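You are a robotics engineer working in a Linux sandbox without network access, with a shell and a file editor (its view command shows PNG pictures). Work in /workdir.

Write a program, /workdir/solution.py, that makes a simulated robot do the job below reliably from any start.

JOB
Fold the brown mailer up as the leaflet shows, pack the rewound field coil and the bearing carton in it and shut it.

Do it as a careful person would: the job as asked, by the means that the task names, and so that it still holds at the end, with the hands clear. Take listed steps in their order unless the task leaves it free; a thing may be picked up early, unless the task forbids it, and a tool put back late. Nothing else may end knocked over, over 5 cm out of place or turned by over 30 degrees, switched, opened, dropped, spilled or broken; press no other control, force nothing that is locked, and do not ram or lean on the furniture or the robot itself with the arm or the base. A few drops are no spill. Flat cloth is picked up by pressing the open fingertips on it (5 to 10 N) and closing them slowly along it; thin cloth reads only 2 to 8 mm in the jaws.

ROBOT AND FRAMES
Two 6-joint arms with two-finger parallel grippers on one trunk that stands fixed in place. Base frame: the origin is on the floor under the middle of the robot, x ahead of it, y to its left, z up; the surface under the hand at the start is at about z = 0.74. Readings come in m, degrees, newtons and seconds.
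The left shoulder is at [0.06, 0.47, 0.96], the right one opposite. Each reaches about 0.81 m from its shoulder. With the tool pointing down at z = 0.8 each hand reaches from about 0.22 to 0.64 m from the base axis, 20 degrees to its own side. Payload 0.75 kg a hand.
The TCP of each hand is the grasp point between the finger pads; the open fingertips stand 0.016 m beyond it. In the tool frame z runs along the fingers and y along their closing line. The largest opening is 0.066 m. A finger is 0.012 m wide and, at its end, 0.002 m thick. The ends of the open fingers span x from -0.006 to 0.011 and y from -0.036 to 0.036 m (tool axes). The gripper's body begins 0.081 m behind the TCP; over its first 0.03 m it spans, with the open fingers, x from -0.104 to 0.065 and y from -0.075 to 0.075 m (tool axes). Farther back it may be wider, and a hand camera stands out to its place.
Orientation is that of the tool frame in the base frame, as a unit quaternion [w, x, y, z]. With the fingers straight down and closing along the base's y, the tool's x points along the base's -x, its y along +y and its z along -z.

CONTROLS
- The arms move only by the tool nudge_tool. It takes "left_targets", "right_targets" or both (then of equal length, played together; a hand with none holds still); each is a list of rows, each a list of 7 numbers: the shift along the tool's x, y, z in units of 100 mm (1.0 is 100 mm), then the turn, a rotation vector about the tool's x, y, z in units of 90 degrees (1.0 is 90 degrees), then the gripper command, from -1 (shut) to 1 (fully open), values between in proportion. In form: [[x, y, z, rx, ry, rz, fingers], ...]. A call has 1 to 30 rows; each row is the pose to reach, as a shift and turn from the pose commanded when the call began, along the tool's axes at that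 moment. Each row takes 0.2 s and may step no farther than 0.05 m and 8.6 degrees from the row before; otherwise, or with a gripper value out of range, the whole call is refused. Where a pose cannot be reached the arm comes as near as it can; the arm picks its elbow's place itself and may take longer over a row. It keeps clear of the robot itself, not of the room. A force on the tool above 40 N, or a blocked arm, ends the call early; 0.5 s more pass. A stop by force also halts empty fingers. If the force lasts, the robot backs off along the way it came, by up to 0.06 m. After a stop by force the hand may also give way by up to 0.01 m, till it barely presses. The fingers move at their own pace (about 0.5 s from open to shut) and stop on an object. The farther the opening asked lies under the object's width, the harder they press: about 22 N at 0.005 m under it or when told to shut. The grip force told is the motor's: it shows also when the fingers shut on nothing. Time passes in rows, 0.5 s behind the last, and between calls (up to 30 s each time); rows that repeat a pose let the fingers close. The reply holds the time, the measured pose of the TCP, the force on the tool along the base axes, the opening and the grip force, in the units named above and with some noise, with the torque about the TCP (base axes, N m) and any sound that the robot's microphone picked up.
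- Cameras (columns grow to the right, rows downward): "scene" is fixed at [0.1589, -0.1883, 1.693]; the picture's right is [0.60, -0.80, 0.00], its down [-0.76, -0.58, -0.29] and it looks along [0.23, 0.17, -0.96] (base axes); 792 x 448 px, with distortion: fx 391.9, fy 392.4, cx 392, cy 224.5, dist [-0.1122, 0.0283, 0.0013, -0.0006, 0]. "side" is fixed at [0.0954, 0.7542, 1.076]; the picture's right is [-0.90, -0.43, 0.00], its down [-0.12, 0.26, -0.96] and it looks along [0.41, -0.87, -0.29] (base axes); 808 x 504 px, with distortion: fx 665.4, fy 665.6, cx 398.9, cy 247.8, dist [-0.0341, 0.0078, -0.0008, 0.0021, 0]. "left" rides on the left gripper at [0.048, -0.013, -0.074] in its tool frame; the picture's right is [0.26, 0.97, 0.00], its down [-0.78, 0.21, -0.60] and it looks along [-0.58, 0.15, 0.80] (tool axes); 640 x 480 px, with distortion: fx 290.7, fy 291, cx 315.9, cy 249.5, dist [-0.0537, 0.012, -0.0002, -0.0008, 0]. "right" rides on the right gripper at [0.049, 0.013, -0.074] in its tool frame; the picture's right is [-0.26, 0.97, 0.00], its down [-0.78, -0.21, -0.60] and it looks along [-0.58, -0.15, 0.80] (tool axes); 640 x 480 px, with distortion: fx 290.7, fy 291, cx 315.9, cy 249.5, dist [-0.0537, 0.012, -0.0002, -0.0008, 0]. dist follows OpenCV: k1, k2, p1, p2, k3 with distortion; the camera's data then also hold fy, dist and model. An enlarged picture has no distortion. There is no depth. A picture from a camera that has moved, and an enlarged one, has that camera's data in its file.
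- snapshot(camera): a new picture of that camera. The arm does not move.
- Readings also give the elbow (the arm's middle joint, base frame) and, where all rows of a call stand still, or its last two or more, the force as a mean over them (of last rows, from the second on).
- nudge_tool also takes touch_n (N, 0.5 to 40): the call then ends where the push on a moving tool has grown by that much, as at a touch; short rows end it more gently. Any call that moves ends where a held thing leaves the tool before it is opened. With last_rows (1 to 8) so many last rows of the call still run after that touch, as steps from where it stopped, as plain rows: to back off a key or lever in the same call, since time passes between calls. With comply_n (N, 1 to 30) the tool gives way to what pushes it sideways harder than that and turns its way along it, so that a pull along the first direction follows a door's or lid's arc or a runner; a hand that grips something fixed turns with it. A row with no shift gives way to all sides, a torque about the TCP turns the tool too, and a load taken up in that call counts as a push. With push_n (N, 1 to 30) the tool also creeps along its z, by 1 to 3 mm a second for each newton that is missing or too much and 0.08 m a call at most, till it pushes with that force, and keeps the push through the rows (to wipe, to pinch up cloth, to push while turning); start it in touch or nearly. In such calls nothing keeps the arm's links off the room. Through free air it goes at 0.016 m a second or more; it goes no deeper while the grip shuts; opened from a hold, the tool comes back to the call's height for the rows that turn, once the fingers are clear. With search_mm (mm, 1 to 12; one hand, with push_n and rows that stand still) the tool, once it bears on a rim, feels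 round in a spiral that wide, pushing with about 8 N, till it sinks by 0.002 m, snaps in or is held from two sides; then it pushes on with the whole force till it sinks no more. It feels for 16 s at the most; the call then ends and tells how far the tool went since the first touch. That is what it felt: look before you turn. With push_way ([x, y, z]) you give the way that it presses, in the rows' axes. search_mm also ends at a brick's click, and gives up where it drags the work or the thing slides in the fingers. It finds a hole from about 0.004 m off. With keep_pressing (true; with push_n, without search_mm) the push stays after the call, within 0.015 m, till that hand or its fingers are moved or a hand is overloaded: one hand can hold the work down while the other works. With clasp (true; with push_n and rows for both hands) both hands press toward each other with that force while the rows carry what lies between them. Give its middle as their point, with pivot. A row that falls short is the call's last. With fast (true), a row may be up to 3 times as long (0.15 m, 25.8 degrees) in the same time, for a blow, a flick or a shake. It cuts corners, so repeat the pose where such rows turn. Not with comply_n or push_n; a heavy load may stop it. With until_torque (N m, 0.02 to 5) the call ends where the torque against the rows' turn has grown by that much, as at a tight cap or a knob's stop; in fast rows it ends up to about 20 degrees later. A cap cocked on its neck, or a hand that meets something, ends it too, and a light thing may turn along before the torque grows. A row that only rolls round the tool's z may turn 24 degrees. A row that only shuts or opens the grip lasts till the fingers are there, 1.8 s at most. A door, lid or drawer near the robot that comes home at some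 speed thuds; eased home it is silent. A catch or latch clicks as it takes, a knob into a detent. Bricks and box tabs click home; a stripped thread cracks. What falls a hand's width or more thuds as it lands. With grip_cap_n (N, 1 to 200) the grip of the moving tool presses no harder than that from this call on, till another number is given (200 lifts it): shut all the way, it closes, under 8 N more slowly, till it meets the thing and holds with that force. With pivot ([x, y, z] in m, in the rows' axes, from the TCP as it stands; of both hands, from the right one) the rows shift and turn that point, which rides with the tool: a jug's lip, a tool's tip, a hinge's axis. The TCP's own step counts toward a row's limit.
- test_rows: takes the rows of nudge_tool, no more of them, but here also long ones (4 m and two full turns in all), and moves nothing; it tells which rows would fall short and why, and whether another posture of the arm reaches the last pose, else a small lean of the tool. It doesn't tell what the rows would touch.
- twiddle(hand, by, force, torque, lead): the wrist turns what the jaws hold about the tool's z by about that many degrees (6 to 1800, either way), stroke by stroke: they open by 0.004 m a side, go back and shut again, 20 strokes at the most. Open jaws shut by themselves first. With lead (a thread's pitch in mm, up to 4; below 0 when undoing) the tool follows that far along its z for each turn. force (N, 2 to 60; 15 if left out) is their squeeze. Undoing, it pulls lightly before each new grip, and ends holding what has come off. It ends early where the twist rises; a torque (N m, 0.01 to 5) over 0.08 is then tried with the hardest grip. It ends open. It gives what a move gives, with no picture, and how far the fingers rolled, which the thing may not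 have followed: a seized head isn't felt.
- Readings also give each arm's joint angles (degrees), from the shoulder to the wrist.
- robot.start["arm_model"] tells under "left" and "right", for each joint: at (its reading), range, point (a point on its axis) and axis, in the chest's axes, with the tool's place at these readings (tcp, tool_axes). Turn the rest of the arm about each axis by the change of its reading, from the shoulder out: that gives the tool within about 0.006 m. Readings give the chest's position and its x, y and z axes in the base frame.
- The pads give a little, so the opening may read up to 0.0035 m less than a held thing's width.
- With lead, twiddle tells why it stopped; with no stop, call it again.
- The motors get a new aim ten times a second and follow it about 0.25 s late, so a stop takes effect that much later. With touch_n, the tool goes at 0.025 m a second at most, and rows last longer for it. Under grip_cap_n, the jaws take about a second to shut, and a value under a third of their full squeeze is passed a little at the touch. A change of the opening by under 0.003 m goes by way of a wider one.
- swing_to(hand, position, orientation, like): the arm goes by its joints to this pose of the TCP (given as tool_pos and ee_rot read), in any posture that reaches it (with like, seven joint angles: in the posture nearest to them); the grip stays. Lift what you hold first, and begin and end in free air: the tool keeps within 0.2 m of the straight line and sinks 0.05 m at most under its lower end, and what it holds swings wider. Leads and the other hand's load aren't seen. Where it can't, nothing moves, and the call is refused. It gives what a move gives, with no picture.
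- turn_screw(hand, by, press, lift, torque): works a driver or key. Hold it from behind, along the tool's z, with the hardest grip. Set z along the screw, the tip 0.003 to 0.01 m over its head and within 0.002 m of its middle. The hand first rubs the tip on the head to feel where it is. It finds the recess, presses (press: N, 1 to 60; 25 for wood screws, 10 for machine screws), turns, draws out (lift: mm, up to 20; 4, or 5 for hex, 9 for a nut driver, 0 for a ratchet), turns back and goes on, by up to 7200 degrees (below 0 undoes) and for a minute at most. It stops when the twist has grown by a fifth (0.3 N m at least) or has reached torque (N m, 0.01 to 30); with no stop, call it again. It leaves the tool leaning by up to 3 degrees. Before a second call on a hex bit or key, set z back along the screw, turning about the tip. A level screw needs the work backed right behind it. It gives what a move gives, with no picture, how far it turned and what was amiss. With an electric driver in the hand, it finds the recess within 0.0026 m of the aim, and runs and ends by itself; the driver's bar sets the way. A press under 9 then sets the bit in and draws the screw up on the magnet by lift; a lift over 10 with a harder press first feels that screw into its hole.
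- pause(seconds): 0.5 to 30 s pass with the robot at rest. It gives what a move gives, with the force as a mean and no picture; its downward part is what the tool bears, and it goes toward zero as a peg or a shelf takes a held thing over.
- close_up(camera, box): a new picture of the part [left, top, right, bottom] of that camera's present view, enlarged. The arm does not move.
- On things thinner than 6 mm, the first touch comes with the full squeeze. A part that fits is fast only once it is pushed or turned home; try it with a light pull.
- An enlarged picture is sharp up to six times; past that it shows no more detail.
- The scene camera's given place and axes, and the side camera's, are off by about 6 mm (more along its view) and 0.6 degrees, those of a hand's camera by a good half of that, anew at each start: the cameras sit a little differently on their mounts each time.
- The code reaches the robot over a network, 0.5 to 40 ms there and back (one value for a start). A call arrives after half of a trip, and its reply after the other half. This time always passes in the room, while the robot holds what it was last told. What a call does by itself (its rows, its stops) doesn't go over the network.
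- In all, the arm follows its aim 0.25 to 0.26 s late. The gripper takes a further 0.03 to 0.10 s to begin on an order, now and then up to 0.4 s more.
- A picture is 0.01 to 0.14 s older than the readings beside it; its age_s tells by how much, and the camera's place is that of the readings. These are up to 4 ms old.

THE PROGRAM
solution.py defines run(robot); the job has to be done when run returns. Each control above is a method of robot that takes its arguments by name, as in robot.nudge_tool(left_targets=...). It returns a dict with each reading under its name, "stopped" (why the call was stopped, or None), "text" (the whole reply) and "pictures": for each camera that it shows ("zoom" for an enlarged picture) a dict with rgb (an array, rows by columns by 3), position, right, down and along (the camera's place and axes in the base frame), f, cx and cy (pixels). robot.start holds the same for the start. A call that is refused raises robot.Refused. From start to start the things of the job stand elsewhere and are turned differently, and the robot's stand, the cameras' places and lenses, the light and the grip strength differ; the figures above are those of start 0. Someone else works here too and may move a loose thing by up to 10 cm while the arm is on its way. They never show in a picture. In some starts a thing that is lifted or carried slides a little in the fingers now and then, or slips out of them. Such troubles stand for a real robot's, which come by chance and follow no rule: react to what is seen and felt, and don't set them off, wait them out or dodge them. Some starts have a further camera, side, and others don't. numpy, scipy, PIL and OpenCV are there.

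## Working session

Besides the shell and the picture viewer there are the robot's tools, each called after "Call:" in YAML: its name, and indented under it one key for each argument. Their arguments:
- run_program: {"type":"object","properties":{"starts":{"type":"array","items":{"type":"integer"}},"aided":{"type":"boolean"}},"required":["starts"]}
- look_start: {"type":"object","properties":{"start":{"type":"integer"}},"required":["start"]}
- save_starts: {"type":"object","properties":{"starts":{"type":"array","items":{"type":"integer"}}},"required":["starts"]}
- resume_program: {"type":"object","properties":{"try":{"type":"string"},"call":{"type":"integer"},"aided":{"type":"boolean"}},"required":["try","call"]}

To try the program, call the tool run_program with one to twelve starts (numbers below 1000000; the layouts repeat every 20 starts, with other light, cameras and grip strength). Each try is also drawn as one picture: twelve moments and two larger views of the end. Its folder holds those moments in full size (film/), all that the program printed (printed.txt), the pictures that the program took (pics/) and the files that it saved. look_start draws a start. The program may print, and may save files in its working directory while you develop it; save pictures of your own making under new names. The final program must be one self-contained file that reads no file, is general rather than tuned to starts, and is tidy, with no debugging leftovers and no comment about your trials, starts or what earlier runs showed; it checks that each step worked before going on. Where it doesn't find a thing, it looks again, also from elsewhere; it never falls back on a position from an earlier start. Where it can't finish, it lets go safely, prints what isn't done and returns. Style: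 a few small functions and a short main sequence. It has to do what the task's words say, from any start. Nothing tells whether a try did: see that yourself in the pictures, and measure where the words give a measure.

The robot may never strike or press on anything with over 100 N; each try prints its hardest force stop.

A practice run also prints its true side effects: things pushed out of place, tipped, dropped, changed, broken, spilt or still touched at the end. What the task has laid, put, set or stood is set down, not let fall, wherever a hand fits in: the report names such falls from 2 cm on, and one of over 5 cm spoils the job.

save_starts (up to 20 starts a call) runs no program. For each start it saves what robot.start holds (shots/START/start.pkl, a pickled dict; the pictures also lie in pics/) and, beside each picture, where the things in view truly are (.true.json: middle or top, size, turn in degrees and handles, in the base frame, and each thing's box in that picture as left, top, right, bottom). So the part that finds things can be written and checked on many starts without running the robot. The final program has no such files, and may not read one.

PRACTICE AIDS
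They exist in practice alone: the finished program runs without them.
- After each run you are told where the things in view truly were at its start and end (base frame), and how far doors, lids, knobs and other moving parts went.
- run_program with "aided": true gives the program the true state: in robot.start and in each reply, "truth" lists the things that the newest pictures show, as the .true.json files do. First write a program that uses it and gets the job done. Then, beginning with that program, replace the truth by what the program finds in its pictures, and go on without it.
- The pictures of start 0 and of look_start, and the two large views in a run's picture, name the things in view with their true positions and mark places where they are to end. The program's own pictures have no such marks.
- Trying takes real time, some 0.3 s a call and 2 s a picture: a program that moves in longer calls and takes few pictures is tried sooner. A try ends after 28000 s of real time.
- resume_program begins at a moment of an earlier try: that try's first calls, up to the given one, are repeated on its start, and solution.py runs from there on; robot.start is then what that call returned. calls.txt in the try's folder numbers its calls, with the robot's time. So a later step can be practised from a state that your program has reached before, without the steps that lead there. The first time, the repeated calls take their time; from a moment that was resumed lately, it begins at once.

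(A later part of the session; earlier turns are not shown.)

```bash
cd /workdir && cat src/a_arm.py src/b_box.py
```

```text
"""Fold the brown mailer, pack the field coil and the bearing carton in it, and shut it.

Lengths are in mm. The mailer's frame has its origin under the middle of the floor panel, u toward
the lid, v to the left and z up. Moves are written for the left hand and mirrored for the right.
"""
from collections import namedtuple
from contextlib import suppress
from functools import cached_property

import cv2
import numpy as np
from scipy.ndimage import map_coordinates
from scipy.optimize import least_squares
from scipy.spatial.transform import Rotation

rad = np.radians
X, Y, Z = np.eye(3)


class Trouble(Exception):
    """A step that could not be done."""


def turn(vector):
    return cv2.Rodrigues(np.array(vector, float))[0]


def rotvec(matrix):
    return Rotation.from_matrix(matrix).as_rotvec()


def about(axis, degrees):
    return turn(np.multiply(axis, rad(degrees)))


def cos(degrees):
    return np.cos(rad(degrees))


def sin(degrees):
    return np.sin(rad(degrees))


# ---------------------------------------------------------------- arms

UPPER_ARM, FOREARM, HAND = np.array([59.55, 0, 300]), 300, 199.8
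LIMITS = rad([[-175, -104, 18, -175, -105, -175], [175, 70, 178, 175, 126, 175]])
STIFFNESS = 1000 * np.array([43, 265, 227, 10.4, 60, 10.4])
TIP = np.array([2.5, 0, 15.6])
OPEN = 66
TABLE = 740
MIDDLE = np.array([350, 0, 850])

# A tool's place and axes, the jaws' opening, and the force and torque that the tool is to exert there.
Pose = namedtuple("Pose", "place axes grip load", defaults=[np.zeros(6)])


def chain(side, q):
    """The tool's place and axes, and each joint's place and axis."""
    shoulder = np.array([60, 470 * side, 960])
    waist = turn(Z * q[0])
    upper = waist @ turn(Y * q[1])
    fore = upper @ turn(Y * q[2])
    rolled = fore @ turn(Z * q[3])
    tool = rolled @ turn(Y * q[4]) @ turn(Z * q[5])
    elbow = shoulder + upper @ UPPER_ARM
    wrist = elbow + fore[:, 2] * FOREARM
    places = np.array([shoulder, shoulder, elbow, wrist, wrist, wrist])
    axes = np.array([Z, waist[:, 1], waist[:, 1], fore[:, 2], rolled[:, 1], tool[:, 2]])
    return wrist + tool[:, 2] * HAND, tool, places, axes


def forward(side, q):
    return chain(side, q)[:2]


def jacobian(side, q):
    p, _, places, axes = chain(side, q)
    return np.vstack([np.cross(axes, p - places).T, axes.T])


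def inverse(side, p, R, near):
    """The joint angles for a pose; of the wrist's two postures, the one nearer to `near`."""
    w = p - R[:, 2] * HAND - [60, 470 * side, 960]
    upper, kink = np.linalg.norm(UPPER_ARM), np.arctan2(UPPER_ARM[0], UPPER_ARM[2])
    bend = np.arccos(np.clip((w @ w - upper ** 2 - FOREARM ** 2) / (2 * upper * FOREARM), -1, 1))
    waist = np.arctan2(w[1], w[0])
    lift = np.arctan2(np.hypot(*w[:2]), w[2]) - np.arctan2(FOREARM * np.sin(bend), upper + FOREARM * np.cos(bend))
    W = (turn(Z * waist) @ turn(Y * (lift + bend))).T @ R
    postures = [np.array([waist, lift - kink, bend + kink, np.arctan2(s * W[1, 2], s * W[0, 2]),
                          s * np.arccos(np.clip(W[2, 2], -1, 1)), np.arctan2(s * W[2, 1], -s * W[2, 0])]) for s in (1, -1)]
    for q in postures:
        q[5] += 2 * np.pi * np.round((near[5] - q[5]) / (2 * np.pi))
    return min(postures, key=lambda q: np.linalg.norm(q - near))


def gap(a, b):
    """Shift and turn that lead from pose b to pose a."""
    return np.r_[a[0] - b[0], rotvec(a[1] @ b[1].T)]


class Arm:
    """One arm, with its errors of build and a running estimate of how its soft joints trail their commands.

    The errors are the joints' zeros (6 numbers), the stand's shift (3) and tilt (2), and the
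    camera's shift (3) and turn (3). The estimate holds the error of the remembered command (6 numbers), each joint's friction
    band (6) and steady lag (6), and what the arm's weight adds to lag (3) and band (2).
    """

    def __init__(self, name, reply):
        self.name, self.side = name, 1 if name == "left" else -1
        self.errors, self.way, self.grip, self.fingers = np.zeros(17), np.zeros(6), OPEN, 0
        self.state = np.r_[np.zeros(6), rad([.15, .7, .45, .25, .2, .2]), np.zeros(11)]
        self.doubt = np.diag(rad([0] * 6 + [.06, .2, .15, .1, .1, .1, .05, .2, .15, .05, .1, .05,
                                            .5, .3, .2, .2, .2]) ** 2)
        self.read(reply)
        self.restart()

    def read(self, reply):
        q = rad(np.delete(reply[self.name + "_joint angles"], 2)) * [self.side * -1, 1, 1, self.side * -1, 1, self.side * -1]
        told = (1000 * np.array(reply[self.name + "_tool_pos"]),
                Rotation.from_quat(np.roll(reply[self.name + "_ee_rot"], -1)).as_matrix())
        weight = np.array([10] * 3 + [1000] * 3)
        self.q = q + np.linalg.lstsq(np.vstack([jacobian(self.side, q) * weight[:, None], 2000 * np.eye(6)]),
                                     np.r_[gap(told, forward(self.side, q)) * weight, np.zeros(6)], rcond=None)[0]
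        self.opening = 1000 * reply[self.name + "_opening"]

    def restart(self):
        """Take up from where the arm stands, as the robot does after a stop."""
        self.goal, self.sent, self.load = self.q.copy(), forward(self.side, self.q), np.zeros(6)
        self.shift(np.zeros(3))

    def shift(self, miss):
        """Put a miss down to the remembered command, which is in doubt from then on."""
        self.sent = self.sent[0] + miss, self.sent[1]
        self.doubt[:6], self.doubt[:, :6] = 0, 0
        self.doubt[:6, :6] = np.diag([4] * 3 + [.01] * 3) ** 2

    def lag_terms(self, q, way):
        p, R, places, axes = chain(self.side, q)
        lever = -np.cross(axes, p - 120 * R[:, 2] - places)[:, 2] / [1, 500, 300, 1, 80, 1]
        weight = np.zeros((6, 5))
        weight[[1, 2, 4], [0, 1, 2]] = lever[[1, 2, 4]]
        weight[[1, 2], [3, 4]] = way[1:3] * (1 - abs(lever[1:3]))
        return np.hstack([-np.diag(way), np.eye(6), weight])

    def command(self, q, way, load):
        """Joint command under which the arm comes to q and exerts this load there."""
        return q - self.lag_terms(q, way) @ self.state[6:] + jacobian(self.side, q).T @ load / STIFFNESS

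    def learn(self, before):
        """Kalman update from a stop in free air."""
        moved = ((abs(self.q - before) > rad(.1)) | ((self.goal - self.q) * self.way > 0)) & (self.way != 0)
        here, J = forward(self.side, self.q), jacobian(self.side, self.q)
        carry = np.eye(6)
        carry[:3, 3:] = np.cross(here[0] - MIDDLE, np.eye(3))
        H = np.hstack([carry, J @ self.lag_terms(self.q, self.way)])
        noise = J * (rad([.05, .12, .1, .12, .1, .12]) * np.where(moved, 1, 8)) ** 2 @ J.T
        self.doubt += np.diag(rad([0] * 6 + [.005] * 6 + [.01, .03, .03, .02, .02, .02] + [0] * 5) ** 2)
        gain = self.doubt @ H.T @ np.linalg.inv(H @ self.doubt @ H.T + noise + np.diag([.2] * 3 + [.001] * 3) ** 2)
        self.state += gain @ (gap(here, self.sent) - H @ self.state)
        self.doubt -= gain @ H @ self.doubt
        fix = carry @ self.state[:6]
        self.sent = self.sent[0] + fix[:3], turn(fix[3:]) @ self.sent[1]
        self.state[:6] = 0

    def stand(self):
        shoulder, tilt = np.array([60, 470 * self.side, 960]), turn(np.r_[self.errors[9:11], 0])
        return shoulder + self.errors[6:9] - tilt @ shoulder, tilt

    def tool(self, q):
        """Where the tool truly is at these joint readings."""
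        (shift, tilt), (p, R) = self.stand(), forward(self.side, q + self.errors[:6])
        return shift + tilt @ p, tilt @ R

    def joints(self, pose, near):
        """The joint readings for a pose; where a joint would pass its limit, the hand leans a little instead."""
        shift, tilt = self.stand()
        q = inverse(self.side, tilt.T @ (pose[0] - shift), tilt.T @ pose[1], near) - self.errors[:6]
        for _ in range(4):
            over = q - np.clip(q, *LIMITS)
            if not over.any():
                break
            rows = np.vstack([np.diag([1] * 3 + [20] * 3) @ jacobian(self.side, q), np.diag(1e4 * (over != 0))])
            q -= np.linalg.lstsq(rows, np.r_[np.zeros(6), 1e4 * over], rcond=None)[0]
        miss = gap(self.tool(q), pose)
        if np.linalg.norm(miss[:3]) > 5 or np.linalg.norm(miss[3:]) > rad(12):
            raise Trouble(f"a place is out of the {self.name} arm's reach")
        return q

    def actual(self):
        return Pose(*self.tool(self.q), self.grip, self.load)

    def aim(self):
        return Pose(*self.tool(self.goal), self.grip, self.load)

    def line(self, poses, step):
        """Joint rows along straight lines through the poses."""
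        rows, q, (p0, R0, _, f0) = [], self.goal, self.aim()
        for p, R, g, f in poses:
            w = rotvec(R0.T @ R)
            n = max(1, int(np.ceil(max(np.linalg.norm(p - p0) / step, np.linalg.norm(w) / rad(7.5)) - .01)))
            for t in np.arange(1, n + 1) / n:
                q = self.joints((p0 + (p - p0) * t, R0 @ turn(w * t)), q)
                rows.append((q, g, f0 + (f - f0) * t))
            p0, R0, f0 = p, R, f
        return rows


class Rig:
    """Both arms: turns lists of poses into calls of the robot."""

    def __init__(self, robot):
        self.robot, self.reply, self.clicks, self.trail = robot, robot.start, 0, []
        self.arms = self.left, self.right = Arm("left", robot.start), Arm("right", robot.start)

    def take(self, reply):
        self.reply, self.clicks = reply, self.clicks + str(reply.get("heard")).count("click")
        for arm in self.arms:
            arm.read(reply)
            if reply["stopped"]:
                arm.restart()

    def send(self, plans, **options):
        """Play rows of (command, goal, way, grip, load), cut up into the steps that the robot takes."""
        rows, last = [], {arm: inverse(arm.side, *arm.sent, arm.goal) for arm in plans}
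        for k in range(max(map(len, plans.values()))):
            row = {arm: plan[min(k, len(plan) - 1)] for arm, plan in plans.items()}
            steps = [gap(forward(arm.side, row[arm][0]), forward(arm.side, last[arm])) for arm in plans]
            n = max(1, *(int(np.ceil(max(np.linalg.norm(s[:3]) / 46, np.linalg.norm(s[3:]) / rad(8.1)))) for s in steps))
            rows += [{arm: (last[arm] + (row[arm][0] - last[arm]) * j / n, *row[arm][1:]) for arm in plans}
                     for j in range(1, n + 1)]
            last = {arm: row[arm][0] for arm in plans}
        for first in range(0, len(rows), 30):
            targets = {arm.name + "_targets": [] for arm in plans}
            for arm in plans:
                p0, R0 = arm.sent
                for row in rows[first:first + 30]:
                    command, arm.goal, arm.way, arm.grip, arm.load = row[arm]
                    p, R = arm.sent = forward(arm.side, command)
                    targets[arm.name + "_targets"].append(
                        np.r_[R0.T @ (p - p0) / 100, rotvec(R0.T @ R) / rad(90), np.clip(2 * arm.grip / OPEN - 1, -1, 1)].tolist())
            self.take(self.robot.nudge_tool(**targets, **options))
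            played = rows[first:first + 30]
            why = next((key for key in self.reply if "out of reach" in key), self.reply["stopped"])
            if why:
                played = played[:np.argmin([sum(np.linalg.norm(row[arm][1] - arm.q) for arm in plans) for row in played])]
            self.trail.append({arm: [(row[arm][1], row[arm][3]) for row in played] for arm in plans})
            if why:
                for arm in () if self.reply["stopped"] else plans:
                    arm.restart()
                if "left the tool" not in why:
                    raise Trouble(why[:70])
                return self.send({arm: [row[arm] for row in rows[first + len(played):]] for arm in plans}, **options)

    def play(self, paths, rest=False, free=False, **options):
        """Follow joint rows. rest: end with the joints' friction unloaded; free: the path ends in
        free air, where lag can be learned."""
        plans = {}
        for arm, rows in paths.items():
            way, mark, plans[arm] = arm.way, arm.q, []
            for q, grip, load in rows + rows[-1:] * free:
                moves = abs(q - mark) > rad(.04)
                way, mark = np.where(moves, np.sign(q - mark), way), np.where(moves, q, mark)
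                plans[arm].append((arm.command(q, way, load), q, way, grip, load))
            if rest:
                plans[arm].append((arm.command(q, 0 * way, load), q, 0 * way, grip, load))
        before = {arm: arm.q for arm in paths}
        self.send(plans, **options)
        for arm in paths:
            if free:
                arm.learn(before[arm])
            elif np.linalg.norm(arm.actual().place - arm.aim().place) > 24:
                raise Trouble(f"something is in the {arm.name} hand's way")

    def move(self, arm, *poses, step=40, **options):
        self.play({arm: arm.line(poses, step)}, **options)

    def swing(self, targets, flipped=()):
        """Go through free air by the joints, both arms at once if both are given. The arms named
        in `flipped` end with the wrist bent upward."""
        paths = {}
        for arm, pose in targets.items():
            q = arm.joints(pose, np.eye(6)[4] * (-999 if arm in flipped else 999))
            steps = jacobian(arm.side, (q + arm.goal) / 2) @ (q - arm.goal)
            n = 1 + int(max(np.linalg.norm(steps[:3]) / 42, np.linalg.norm(steps[3:]) / rad(7.4)))
            share = np.tile(np.arange(1, n + 1)[:, None] / n, 6)
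            if q[4] * arm.goal[4] < 0:  # the forearm must not roll while the wrist passes through straight
                before, at, after = np.sort(np.clip((rad([-16, 0, 16]) - arm.goal[4]) / (q - arm.goal)[4], .01, .99))
                share[:, 3] = np.interp(share[:, 3], [0, before, after, 1], [0, at, at, 1])
            paths[arm] = [(arm.goal + (q - arm.goal) * row, pose.grip, pose.load) for row in share]
        self.play(paths, free=True, grip_cap_n=200)

    def reach(self, arm, *poses, within=.8, step=40):
        """Move through free air and trim the last pose until the arm truly stands there."""
        self.move(arm, *poses, step=step, free=True)
        for _ in range(3):
            if np.linalg.norm(arm.actual()[0] - poses[-1][0]) < within:
                break
            self.move(arm, poses[-1], free=True)

    def steer(self, paths, step=6, most=14):
        """Move against the card's springs, and add to the commands till the hands are as low as they should be."""
        added = dict.fromkeys(paths, 0)
        for _ in range(5):
            self.play({arm: arm.line(poses, step) for arm, poses in paths.items()})
            high = {arm: (arm.actual().place - poses[-1].place)[2] for arm, poses in paths.items()}
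            if max(map(abs, high.values())) < 2:
                return
            for arm in paths:
                added[arm] += high[arm]
                arm.shift(high[arm] * Z)
            if max(added.values()) > most:
                raise Trouble("something is in the hand's way")
            paths = {arm: poses[-1:] for arm, poses in paths.items()}

    def press(self, arm, load):
        """Exert another load where the arm stands."""
        self.send({arm: [(arm.command(arm.goal, np.zeros(6), load), arm.goal, np.zeros(6), arm.grip, load)]})

    def jaws(self, arm, opening, **options):
        """Move the fingers alone, and wait till they stand."""
        self.trail.append({arm: [(arm.goal, arm.grip)] * 4})
        for _ in range(4):
            before = arm.opening
            self.take(self.robot.nudge_tool(**{arm.name + "_targets": [[0] * 6 + [2 * opening / OPEN - 1]] * 2}, **options))
            arm.grip = opening
            if abs(arm.opening - before) < .5 or abs(arm.opening - opening) < 1:
                break

    def wait(self, seconds):
        self.take(self.robot.pause(seconds=seconds))


# ---------------------------------------------------------------- the mailer

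CARD = 3
EAR = [(59.6, 90), (118, 90), (116, 116.7), (101, 142), (63.5, 142), (59.6, 139)]
WING = [(123, 82), (222.5, 82), (203.5, 136), (169, 136), (153, 125), (138, 112), (128.5, 99.5), (124.5, 90)]
TUCK = [(228.6, 77.5), (266, 77.5), (274, 76), (280.4, 71.5), (284.9, 65), (286.5, 57)]
INNER = [(54, 163.1), (51, 224.2), (40, 224.2), (39, 226.5), (19, 226.5), (18, 224.2)]
NOTCH = [(-119.5, 11), (-114, 9.6), (-108.6, 0), (-114, -9.6), (-119.5, -11)]


def band(u0, u1, v0, v1):
    return [(u0, v0), (u1, v0), (u1, v1), (u0, v1)]


def die_cut():
    """Each panel's parent, a point on its crease, the crease's axis and its outline on the flat blank."""
    panels = {"floor": (None, (0, 0), X, band(-56.5, 56.5, -93.3, 93.3)),
              "front": ("floor", (-56.5, 0), Y, band(-119.5, -56.5, -90, 90) + NOTCH),
              "back": ("floor", (56.5, 0), -Y, band(56.5, 119.5, -90, 90)),
              "lid": ("back", (119.5, 0), -Y, band(119.5, 228.6, -82, 82)),
              "tuck": ("lid", (228.6, 0), -Y, [(u, -v) for u, v in TUCK] + TUCK[::-1])}
    for name, s in ("left ", 1), ("right ", -1):
        for part, parent, v, outline in (
                ("front ear", "front", 90, [(-u, v) for u, v in EAR[::-1]]), ("back ear", "back", 90, EAR),
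                ("wing", "lid", 82, WING), ("outer", "floor", 93.3, band(-58, 58, 93.3, 156.3)),
                ("top", name + "outer", 156.3, band(-54, 54, 156.3, 163.1)),
                ("inner", name + "top", 163.1, INNER + [(-u, v) for u, v in INNER[::-1]])):
            panels[name + part] = parent, (0, s * v), s * X, [(a, s * b) for a, b in outline[::s]]
    return panels


PANELS = die_cut()


def unfold(folds, R=np.eye(3), p=np.zeros(3)):
    """For each panel, the turn and shift that carry it from the flat blank to its place."""
    frames = {None: (R, p)}
    for name, (parent, point, axis, _) in PANELS.items():
        R, p = frames[parent]
        folded = R @ about(axis, folds[name])
        frames[name] = folded, p + (R - folded) @ (*point, CARD / 2)
    return frames


class Thing:
    """A thing to be packed: a block with rounded corners, that can be taken from two sides or four."""

    def __init__(self, name, size, rounding, colour):
        self.name, self.size, self.rounding, self.colour = name, size, rounding, colour
        self.place, self.yaw, self.sides = None, 0, 4 if size[0] == size[1] else 2

    def corners(self):
        if self.place is None:
            return np.zeros((0, 3))
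        bearing = np.arange(0, 360, 22.5) + 11.25
        out = np.c_[cos(bearing), sin(bearing), 0 * bearing]
        ring = np.sign(out) * (np.divide(self.size, 2) - self.rounding) + out * self.rounding
        return self.place + np.vstack([ring, ring + self.size[2] * Z]) @ about(Z, self.yaw).T


class Mailer:
    """Where the mailer lies and how far each crease is folded (degrees)."""

    def __init__(self, origin, heading):
        self.origin, self.heading, self.folds = np.array(origin, float), heading, dict.fromkeys(PANELS, 0.)
        self.expected, self.things = {}, []

    def expect(self, arm=None, **folds):
        """Note how the creases should stand after a move; those that come in pairs are on the arm's side."""
        self.expected |= {part if part in PANELS else f"{arm.name} {part.replace('_', ' ')}": angle for part, angle in folds.items()}

    def standing(self):
        """The flaps that are up from the table and not yet covered."""
        ears = [f"{side} {wall} ear" for side in ("left", "right") for wall in ("front", "back")
                if self.folds[wall] > 60 and self.folds[side + " outer"] < 25]
        return ears + ["tuck", "left wing", "right wing"] * bool(self.folds["back"] > 60 > self.folds["lid"])

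    def holds(self, thing):
        return thing.place is not None and (abs(about(Z, -self.heading) @ (thing.place - self.origin))[:2] < [45, 70]).all()

    @property
    def state(self):
        return np.r_[self.origin[:2], self.heading, list(self.folds.values())[1:]]

    @state.setter
    def state(self, x):
        self.origin, self.heading, self.folds = np.r_[x[:2], TABLE], x[2], dict(zip(PANELS, [0, *x[3:]]))

    def frames(self):
        return unfold(self.folds, about(Z, self.heading), self.origin)

    def fold(self, arm, part):
        return self.folds[part if part in PANELS else f"{arm.name} {part}"]

    def local(self, arm, shift):
        """A shift in the base frame, as it is given for the left side."""
        return about(Z, -self.heading) @ shift * [1, arm.side, 1]

    def spot(self, arm, point, folds):
        """Where a point of the flat blank comes under these folds, and which way the card faces there.

        The point lies on the last panel named, and is given for the left side."""
        names = [part if part in PANELS else "left " + part for part in folds]
        present = {name: self.folds[name.replace("left", arm.name)] for name in PANELS}
        R, p = unfold(present | dict(zip(names, folds.values())))[names[-1]]
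        return R @ point + p, R[:, 2]

    def tipped(self, pose, point, axis, angle):
        """Where a hand that holds the mailer goes when the mailer is turned about a line."""
        M = about(Z, self.heading)
        centre, R = self.origin + M @ point, about(M @ axis / np.linalg.norm(axis), angle)
        return pose._replace(place=centre + R @ (pose.place - centre), axes=R @ pose.axes)

    def pose(self, arm, place, roll, lean=0, pitch=0, grip=0, finger=0, force=(0, 0, 0), skew=0, yaw=0):
        """The pose that puts a fingertip at a place given for the left side.

        The hand, pointing down, has its camera at the bearing `roll` from u; then it leans
        toward its own side and pitches toward the robot. finger: 1 or -1 along the left
        tool's y, or 0 for midway between both.
        """
        s, M = arm.side, about(Z, self.heading)
        R = M @ about(Z, s * yaw) @ about(Y, -pitch) @ about(X, -s * lean) @ about(Z, s * roll) @ np.diag([1, -1, -1]) @ about(Y, skew)
        tip, force = R @ (TIP + Y * s * finger * grip / 2), M @ np.multiply(force, [1, s, 1])
        return Pose(self.origin + M @ np.multiply(place, [1, s, 1]) - tip, R, grip, np.r_[force, np.cross(tip, force)])
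```

```bash
cd /workdir && cat src/c_see.py
```

```text
# ---------------------------------------------------------------- seeing

NAMES = list(PANELS)


def chart():
    """A map of the flat blank that holds each panel's number plus one, 1 mm a pixel."""
    labels = np.zeros((601, 601), "u1")
    for k, (*_, outline) in enumerate(PANELS.values()):
        cv2.fillPoly(labels, [np.int32(16 * (np.array(outline)[:, ::-1] + 300))], k + 1, shift=4)
    return labels


CHART = chart()


def panel_at(points):
    cells = np.clip(np.rint(points[..., :2] + 300), 0, 600).astype(int)
    return CHART[cells[..., 0], cells[..., 1]].astype(int) - 1


def rims():
    """Points along all outlines: their panel, place and outward direction, and the crease that they lie on (0: none)."""
    found = []
    for k, (parent, *_, outline) in enumerate(PANELS.values()):
        corners = np.c_[outline, np.full(len(outline), CARD / 2)]
        for a, b in zip(corners, np.roll(corners, -1, 0)):
            length = np.linalg.norm(b - a)
            out = np.cross(b - a, Z) / length
            for along in np.linspace(0, 1, int(length / 4) + 2)[1:-1]:
                point = a + (b - a) * along
                beyond = panel_at(point + 1.2 * out)
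                hinged = beyond >= 0 and (NAMES[beyond] == parent or PANELS[NAMES[beyond]][0] == NAMES[k])
                found.append((k, point, out, max(k, beyond) if hinged else 0))
    return map(np.array, zip(*found))


RIM_PANEL, RIM, RIM_OUT, RIM_CREASE = rims()
CORNER_PANEL, CORNER = map(np.array, zip(*[(k, (*corner, CARD / 2)) for k, name in enumerate(NAMES) for corner in PANELS[name][3]]))
CUTS = np.flatnonzero(np.diff(CORNER_PANEL)) + 1


def unit(vectors):
    return vectors / (np.linalg.norm(vectors, axis=-1, keepdims=True) + 1e-9)


def stacked(box):
    return [np.array(part) for part in zip(*list(box.frames().values())[1:])]


def carried(frames, panels, points):
    return np.einsum("nij,nj->ni", frames[0][panels], points) + frames[1][panels]


def first_hit(frames, eye, points, own):
    """How far along the way from the eye to each point another panel than its own is met (1: at the point)."""
    start, way, panel = (eye - frames[1])[:, None] @ frames[0], (points - eye) @ frames[0], np.arange(len(NAMES))[:, None]
    share = (CARD * (start[..., 2] > CARD / 2) - start[..., 2]) / (way[..., 2] + 1e-9)
    met = (panel_at(start + share[..., None] * way) == panel) & (share > 0) & (own != panel)
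    return np.where(met, share, np.inf).min(0)


def lens(arm):
    """A hand camera's place and axes in the tool's frame."""
    return np.array([48.5, -12.9 * arm.side, -73.5]), about(Z, 90 - 14.85 * arm.side) @ about(X, -36.6)


class View:
    """A hand camera's picture, and where the camera was."""

    def __init__(self, picture, arm):
        red, green, blue = np.moveaxis(cv2.GaussianBlur(picture["rgb"].astype("f4"), (0, 0), .6), 2, 0)
        total = red + green + blue + 30
        self.picture, self.arm, self.light, self.glare = picture, arm, np.log(total), red > 249
        self.brown, self.yellow = (red - green) / total, (green - blue) / total
        dark = (total < .5 * np.percentile(total, 75)) & (self.brown < .05)
        self.dark = cv2.morphologyEx(dark.astype("f4"), cv2.MORPH_OPEN, np.ones((5, 5)))
        self.clear = 1 - cv2.dilate(np.maximum(self.dark, arm.fingers), np.ones((7, 7)))
        u, _, v = np.linalg.svd(np.c_[picture["right"], picture["down"], picture["along"]])
        tool = u @ v @ lens(arm)[1].T
        self.q = inverse(arm.side, 1000 * np.array(picture["position"]) - tool @ lens(arm)[0], tool, arm.q)
        self.place, self.axes = self.camera()

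    def camera(self):
        """Where a hand's camera truly was, as far as the arm's errors are known."""
        (p, R), (place, axes), errors = self.arm.tool(self.q), lens(self.arm), self.arm.errors
        return p + R @ (place + errors[11:14]), R @ turn(errors[14:]) @ axes

    def pixels(self, points):
        c, seen = self.picture, (points - self.place) @ self.axes
        x, y = np.moveaxis(seen[..., :2] / np.maximum(seen[..., 2:], 1), -1, 0)
        k1, k2, p1, p2, k3 = c.get("dist", np.zeros(5))
        r = np.minimum(x * x + y * y, 3)
        gain = 1 + k1 * r + k2 * r ** 2 + k3 * r ** 3
        return np.stack([(x * gain + 2 * p1 * x * y + p2 * (r + 2 * x * x)) * c["f"] + c["cx"],
                         (y * gain + 2 * p2 * x * y + p1 * (r + 2 * y * y)) * c.get("fy", c["f"]) + c["cy"]], -1)

    def of_table(self, image, percentile=50):
        """What an image holds on the middle of the table."""
        at = self.pixels(np.mgrid[260:600:10, -330:270:10, TABLE:TABLE + 1].reshape(3, -1).T)
        values = sample(image, at)[sample(self.clear, at) > .9]
        return np.percentile(values if len(values) else image, percentile)

    @cached_property
    def card(self):
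        """A half-size map: 1 where the picture is browner than the table or its shadows, -1 where it is not, 0 if in doubt."""
        browner = self.brown - self.of_table(self.brown, 12)
        shade = np.clip((self.of_table(self.light) - self.light - .3) / .6, 0, 1)
        card = np.clip((browner - .025 - .025 * shade) / (.008 + .012 * shade), -1, 1) * self.clear * (browner < .15)
        return cv2.resize(np.maximum(card, self.glare - 1.), None, fx=.5, fy=.5, interpolation=cv2.INTER_AREA)

    @cached_property
    def cool(self):
        """A map of what is greyer or bluer than table and card, from 0 to 1."""
        cooler = self.of_table(self.brown + self.yellow, 25) - self.brown - self.yellow
        return np.float32(np.clip(cooler / .04 - .6, 0, 1) * self.clear)

    def edges(self, box, only=slice(None)):
        """The rim points in sight: their panels, places on the blank, outward directions in the picture,
        and whether they stand against the background."""
        frames, folds = stacked(box), np.array(list(box.folds.values()))
        panels, rim, crease = RIM_PANEL[only], RIM[only], RIM_CREASE[only]
        R, middle = frames[0][panels], carried(frames, panels, rim)
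        ray, out = middle - self.place, np.einsum("nij,nj->ni", R, RIM_OUT[only])
        along = np.cross(R[:, :, 2], out)
        across = unit(np.cross(ray, along))
        across *= np.sign((across * out).sum(1))[:, None]
        outermost = CARD / 2 * np.sign((across * R[:, :, 2]).sum(1))[:, None]
        points, far = middle + outermost * R[:, :, 2], np.linalg.norm(ray, axis=1)
        keep = (first_hit(frames, self.place, points, panels) > 1 - 2.5 / far) & ((crease == 0) | (abs(folds[crease]) > 25))
        at, ahead, beyond = self.pixels(np.array([points, points + along, points + across]))
        normal = unit(ahead - at)[:, ::-1] * [1, -1]
        normal *= np.sign((normal * (beyond - at)).sum(1))[:, None]
        free = np.isinf(first_hit(frames, self.place, points + across * far[:, None] / 100, panels))
        return panels[keep], (rim + outermost * Z)[keep], normal[keep], free[keep]

    def steps(self, at, normal, free, offsets, width):
        """How much the picture looks like the card's edge (0 to 1) at these offsets from each point."""
        inner, outer = (at[:, None] + normal[:, None] * (offsets + side * width)[:, None] for side in (-1, 1))
        browner = (sample(self.brown, inner) - sample(self.brown, outer)) / .03
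        lighter = (sample(self.light, inner) - sample(self.light, outer)) / .3
        step = np.where(free[:, None], browner, np.maximum(abs(browner), abs(lighter)))
        return np.clip(step, 0, 1) ** 2 * sample(self.clear, inner) * sample(self.clear, outer)

    def match(self, box):
        """The share of the box's outline in sight that the picture bears out."""
        panels, points, normal, free = self.edges(box)
        at = self.pixels(carried(stacked(box), panels, points))
        return self.steps(at, normal, free, np.zeros(1), 1.5)[free].sum() / (sample(self.clear, at)[free].sum() + 10)


def sample(image, at):
    return map_coordinates(image, [at[..., 1], at[..., 0]], order=1)


def within(image, outlines):
    """The sum of an image within the outlines, and the area of these."""
    mask = np.zeros(image.shape, "u1")
    for outline in outlines:
        cv2.fillPoly(mask, [np.int32(16 * outline)], 1, shift=4)
    area = cv2.countNonZero(mask)
    return cv2.mean(image, mask)[0] * area, area


def align(views, box, place, spread, reaches):
    """Fit the card's edges to the pictures, searching ever fewer pixels round them.

    place(x) sets the box or the cameras; spread is the doubt in x beforehand. Returns x and its information."""
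    x, prior = np.zeros(len(spread)), np.diag(1 / np.square(spread))
    for reach in reaches:
        place(x)
        seen = [[part[edges[3]] for part in edges] for edges in (view.edges(box) for view in views)]
        offsets = np.linspace(-2.5, 2.5, 41) * reach

        def pixels(x):
            place(x)
            frames = stacked(box)
            return [view.pixels(carried(frames, panels, points)) for view, (panels, points, *_) in zip(views, seen)]
        at, normals = pixels(x), np.vstack([edges[2] for edges in seen])
        J = np.array([((np.vstack(pixels(x + dx / 100)) - np.vstack(at)) * normals).sum(1) for dx in np.diag(spread)]).T * 100 / spread
        steps = np.vstack([view.steps(p, *edges[2:], offsets, max(reach / 4, 1)) for view, p, edges in zip(views, at, seen)])
        change = np.zeros_like(x)
        for _ in range(8):
            belief = steps * np.exp(-((offsets - (J @ change)[:, None]) / reach) ** 2 / 2)
            weight = belief.sum(1) / (belief.sum(1) + 1) / max(reach / 2, 1) ** 2
            information = J.T * weight @ J + prior
            change = np.linalg.solve(information, J.T @ (weight * (belief @ offsets) / (belief.sum(1) + 1e-9)) - prior @ x)
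        x = x + change
    place(x)
    return x, information


def search(views, box, span, turns):
    """Move the box to where its outline fits best, within a span (mm) and among these turns."""
    shifts = np.mgrid[-span:span + 1:8, -span:span + 1:8, :1].reshape(3, -1).T
    start, scores = box.heading, np.zeros((len(turns), len(shifts)))
    for row, turned in zip(scores, turns):
        box.heading = start + turned
        for view in views:
            panels, points, normal, free = view.edges(box)
            use = np.flatnonzero(free)[::3]
            at = view.pixels(carried(stacked(box), panels[use], points[use]) + shifts[:, None]).reshape(-1, 2)
            steps = view.steps(at, np.tile(normal[use], (len(shifts), 1)), np.ones(len(at), bool), np.zeros(1), 7)
            row += steps.reshape(len(shifts), -1).sum(1)
    turned, shift = np.unravel_index(scores.argmax(), scores.shape)
    box.origin, box.heading = box.origin + shifts[shift], start + turns[turned]


def snapshot(rig, arm):
    return View(rig.robot.snapshot(camera=arm.name)["pictures"][arm.name], arm)


# Fingertip places and hand angles that show the flat blank from all sides, about the table's middle.
SURVEY = [(350, 250, 145, 90, 0, 0), (330, 120, 160, 180, 10, 0), (410, 120, 120, 30, 10, 30), (430, 140, 170, 0, 0, -20),
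          (460, 140, 170, 300, 70, -15), (380, 210, 150, 270, 75, 45), (325, 120, 150, 210, 70, 15), (350, 250, 145, 90, 0, 0)]
ERRORS = np.r_[rad([2] * 6), [4] * 3, rad([.4] * 2), [4] * 3, rad([.4] * 3)]


def from_blank(view, box):
    M = about(Z, -box.heading)
    place, axes = view.camera()
    return M @ (place - box.origin), M @ axes


def sighting(view, box):
    """Where the camera stood in the blank's frame, and the weight of that; None if the blank is not there."""
    blank, (place, axes) = Mailer(np.zeros(3), 0), from_blank(view, box)

    def move(x):
        view.place, view.axes = place + x[:3], turn(x[3:]) @ axes
    _, information = align([view], blank, move, np.r_[[10] * 3, rad([4] * 3)], [20, 20, 14, 10, 7, 5, 3, 2, 1.5, 1.5])
    if view.match(blank) > .45:
        doubt = 2 * np.linalg.inv(information) + np.diag(np.r_[[.2] * 3, rad([.05] * 3)] ** 2)
        return view, np.linalg.cholesky(np.linalg.inv(doubt)).T


def adjust(rig, box, sightings):
    """Fit the arms' errors and the blank's place to the sightings; returns how far each is then off."""
    def misses(x):
        rig.left.errors, rig.right.errors, box.origin, box.heading = x[:17], x[17:34], np.r_[x[34:36], TABLE], x[36]
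        return np.r_[np.ravel([weight @ gap(from_blank(view, box), (view.place, view.axes)) for view, weight in sightings]),
                     x[:34] / np.tile(ERRORS, 2)]
    start = np.r_[rig.left.errors, rig.right.errors, box.origin[:2], box.heading]
    best = least_squares(misses, start, x_scale=np.r_[ERRORS, ERRORS, 30, 30, 3], loss="soft_l1", f_scale=2, ftol=1e-4).x
    return np.linalg.norm(misses(best)[:-34].reshape(-1, 6), axis=1)


def calibrate(rig, box):
    """Find the flat blank, and learn from it how the arms and their cameras differ from their readings."""
    sightings, dark, middle = [], {arm: [] for arm in rig.arms}, Mailer((0, 20, TABLE), 0)
    rig.left.errors, rig.right.errors = np.zeros((2, 17))
    for *place, roll, lean, pitch in SURVEY:
        rig.swing({arm: middle.pose(arm, place, roll, lean, pitch, OPEN) for arm in rig.arms}, rig.arms if lean > 35 else ())
        for arm in rig.arms:
            view, guess = snapshot(rig, arm), Mailer(box.origin, box.heading)
            dark[arm].append(view.dark)
            if len(sightings) < 4:
                search([view], guess, *((48, np.arange(-8, 9, 4)) if sightings else (136, np.arange(-60, 61, 4))))
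            found = sighting(view, guess)
            if found:
                sightings.append(found)
                box.origin, box.heading = guess.origin, guess.heading
                off = adjust(rig, box, sightings)
    for arm in rig.arms:
        arm.fingers = np.float32(np.mean(dark[arm], 0) > .45)
    return len(sightings) > 12 and np.sort(off)[12] < 6


def climb(score, x, ways, sizes):
    """Step along the ways, by ever smaller sizes, while the score rises; returns the best score and its x."""
    best = score(x)
    for size in sizes:
        for _ in range(6):
            before = best
            for way in ways:
                for step in size * way, -size * way:
                    while (tried := score(x + step)) > best:
                        best, x = tried, x + step
            if best == before:
                break
    return best, x


def bendings():
    """The ways in which the mailer's state may change: it shifts or turns, a crease bends, or one bends against the next."""
    ways = dict(zip(["x", "y", *NAMES], np.eye(len(NAMES) + 2)))
    return [*ways.values(), *(ways[name] - ways[parent] for name, (parent, *_) in PANELS.items()
                              if parent and parent != "floor" and not name.endswith(("ear", "wing")))]


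def shaped(views, box, start):
    """How well the mailer can be made to cover the card in the pictures, starting from this state, and in which state."""
    def score(x):
        box.state = x
        corners = carried(stacked(box), CORNER_PANEL, CORNER)
        if corners[:, 2].min() < TABLE - 8 or x[3:].min() < -32:
            return -np.inf
        covered = sum(within(view.card, np.split(view.pixels(corners) / 2 - .25, CUTS))[0] for view in views)
        return covered - 3 * abs(x - start)[3:].sum()
    ways = bendings()
    _, x = climb(score, start, [*ways[:2], ways[2] / 4], (48, 16, 4))
    return climb(score, x, ways, (48, 16, 6, 2))


def scan(views, box, flap):
    """Set a flap to the angle at which its edges show best: it may stand in front of other card."""
    def evidence(angle):
        box.folds[flap], total = angle, 0
        for view in views:
            panels, points, normal, free = view.edges(box, RIM_PANEL == NAMES.index(flap))
            at = view.pixels(carried(stacked(box), panels, points))
            total += (view.steps(at, normal, free, np.arange(-1, 2), 1.5).max(1) - .4 * sample(view.clear, at)).sum()
        return total
    present = box.folds[flap]
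    _, box.folds[flap] = max((evidence(present) + 12, present), *((evidence(angle), angle) for angle in np.arange(-24, 120, 4.)))


def fitted(views, box, shifts=((0, 0),)):
    """Find the mailer in the pictures: folded as expected, as it was before, or otherwise. Tells whether it is there."""
    before = box.state
    box.folds.update(box.expected)
    starts = [np.r_[state[:2] + shift, state[2:]] for state in [box.state, before][:1 + bool(box.expected)] for shift in shifts]
    _, box.state = max((shaped(views, box, start) for start in starts), key=lambda found: found[0])
    for side in "left ", "right ":
        if box.folds[side + "outer"] > 78:  # it stays upright only on its tabs, and then hides these creases
            box.folds.update({side + part: 90 for part in ("outer", "top", "inner", "front ear", "back ear")})
    rough = box.rough = box.state

    def place(change):
        box.state = rough + change
    align(views, box, place, np.r_[3, 3, [2] * (len(rough) - 2)], [3, 2, 1.5, 1.5])
    for flap in box.standing():
        scan(views, box, flap)
    box.matches = [view.match(box) for view in views]
    found = np.mean(box.matches) > .55 and min(box.matches) > .35
    if not found:
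        box.state = before
    return found


def located(views, thing):
    """Find a thing by its colour, size and shape, near its last place first; its place is None if it is not in the pictures."""
    grid = np.moveaxis(np.mgrid[150:740:4, -430:330:4, TABLE + 14:TABLE + 15][..., 0], 0, -1)
    coloured = [np.float32(thing.colour(view) * (1 - view.arm.fingers)) for view in views]
    masks = [np.maximum(own, view.cool / 3) for view, own in zip(views, coloured)]
    own, cool = (sum(sample(image, view.pixels(grid)) for image, view in zip(images, views))
                 for images in (coloured, [view.cool for view in views]))
    votes = cv2.blur(own, (13, 13)) ** 2 / (cv2.blur(own + cool, (31, 31)) + .02)
    if thing.place is not None:
        votes /= 1 + np.sum((grid - thing.place) ** 2, -1) / 80 ** 2

    def covered(x, images):
        thing.place, thing.yaw = np.r_[x[:2], TABLE], x[2]
        return np.array([within(image, [cv2.convexHull(np.float32(view.pixels(thing.corners())))]) for image, view in zip(images, views)])
    starts = [np.r_[grid.reshape(-1, 3)[votes.argmax(), :2], yaw] for yaw in (0, 60, 120)]
    _, x = max((climb(lambda x: covered(x, masks)[:, 0].sum(), start, np.diag([1, 1, 3]), (6, 2, .5)) for start in starts),
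               key=lambda found: found[0])
    thing.share = max(filled / (area + 100) for filled, area in covered(x, coloured))
    if thing.share < .16:
        thing.place = None
    return thing.place is not None
```

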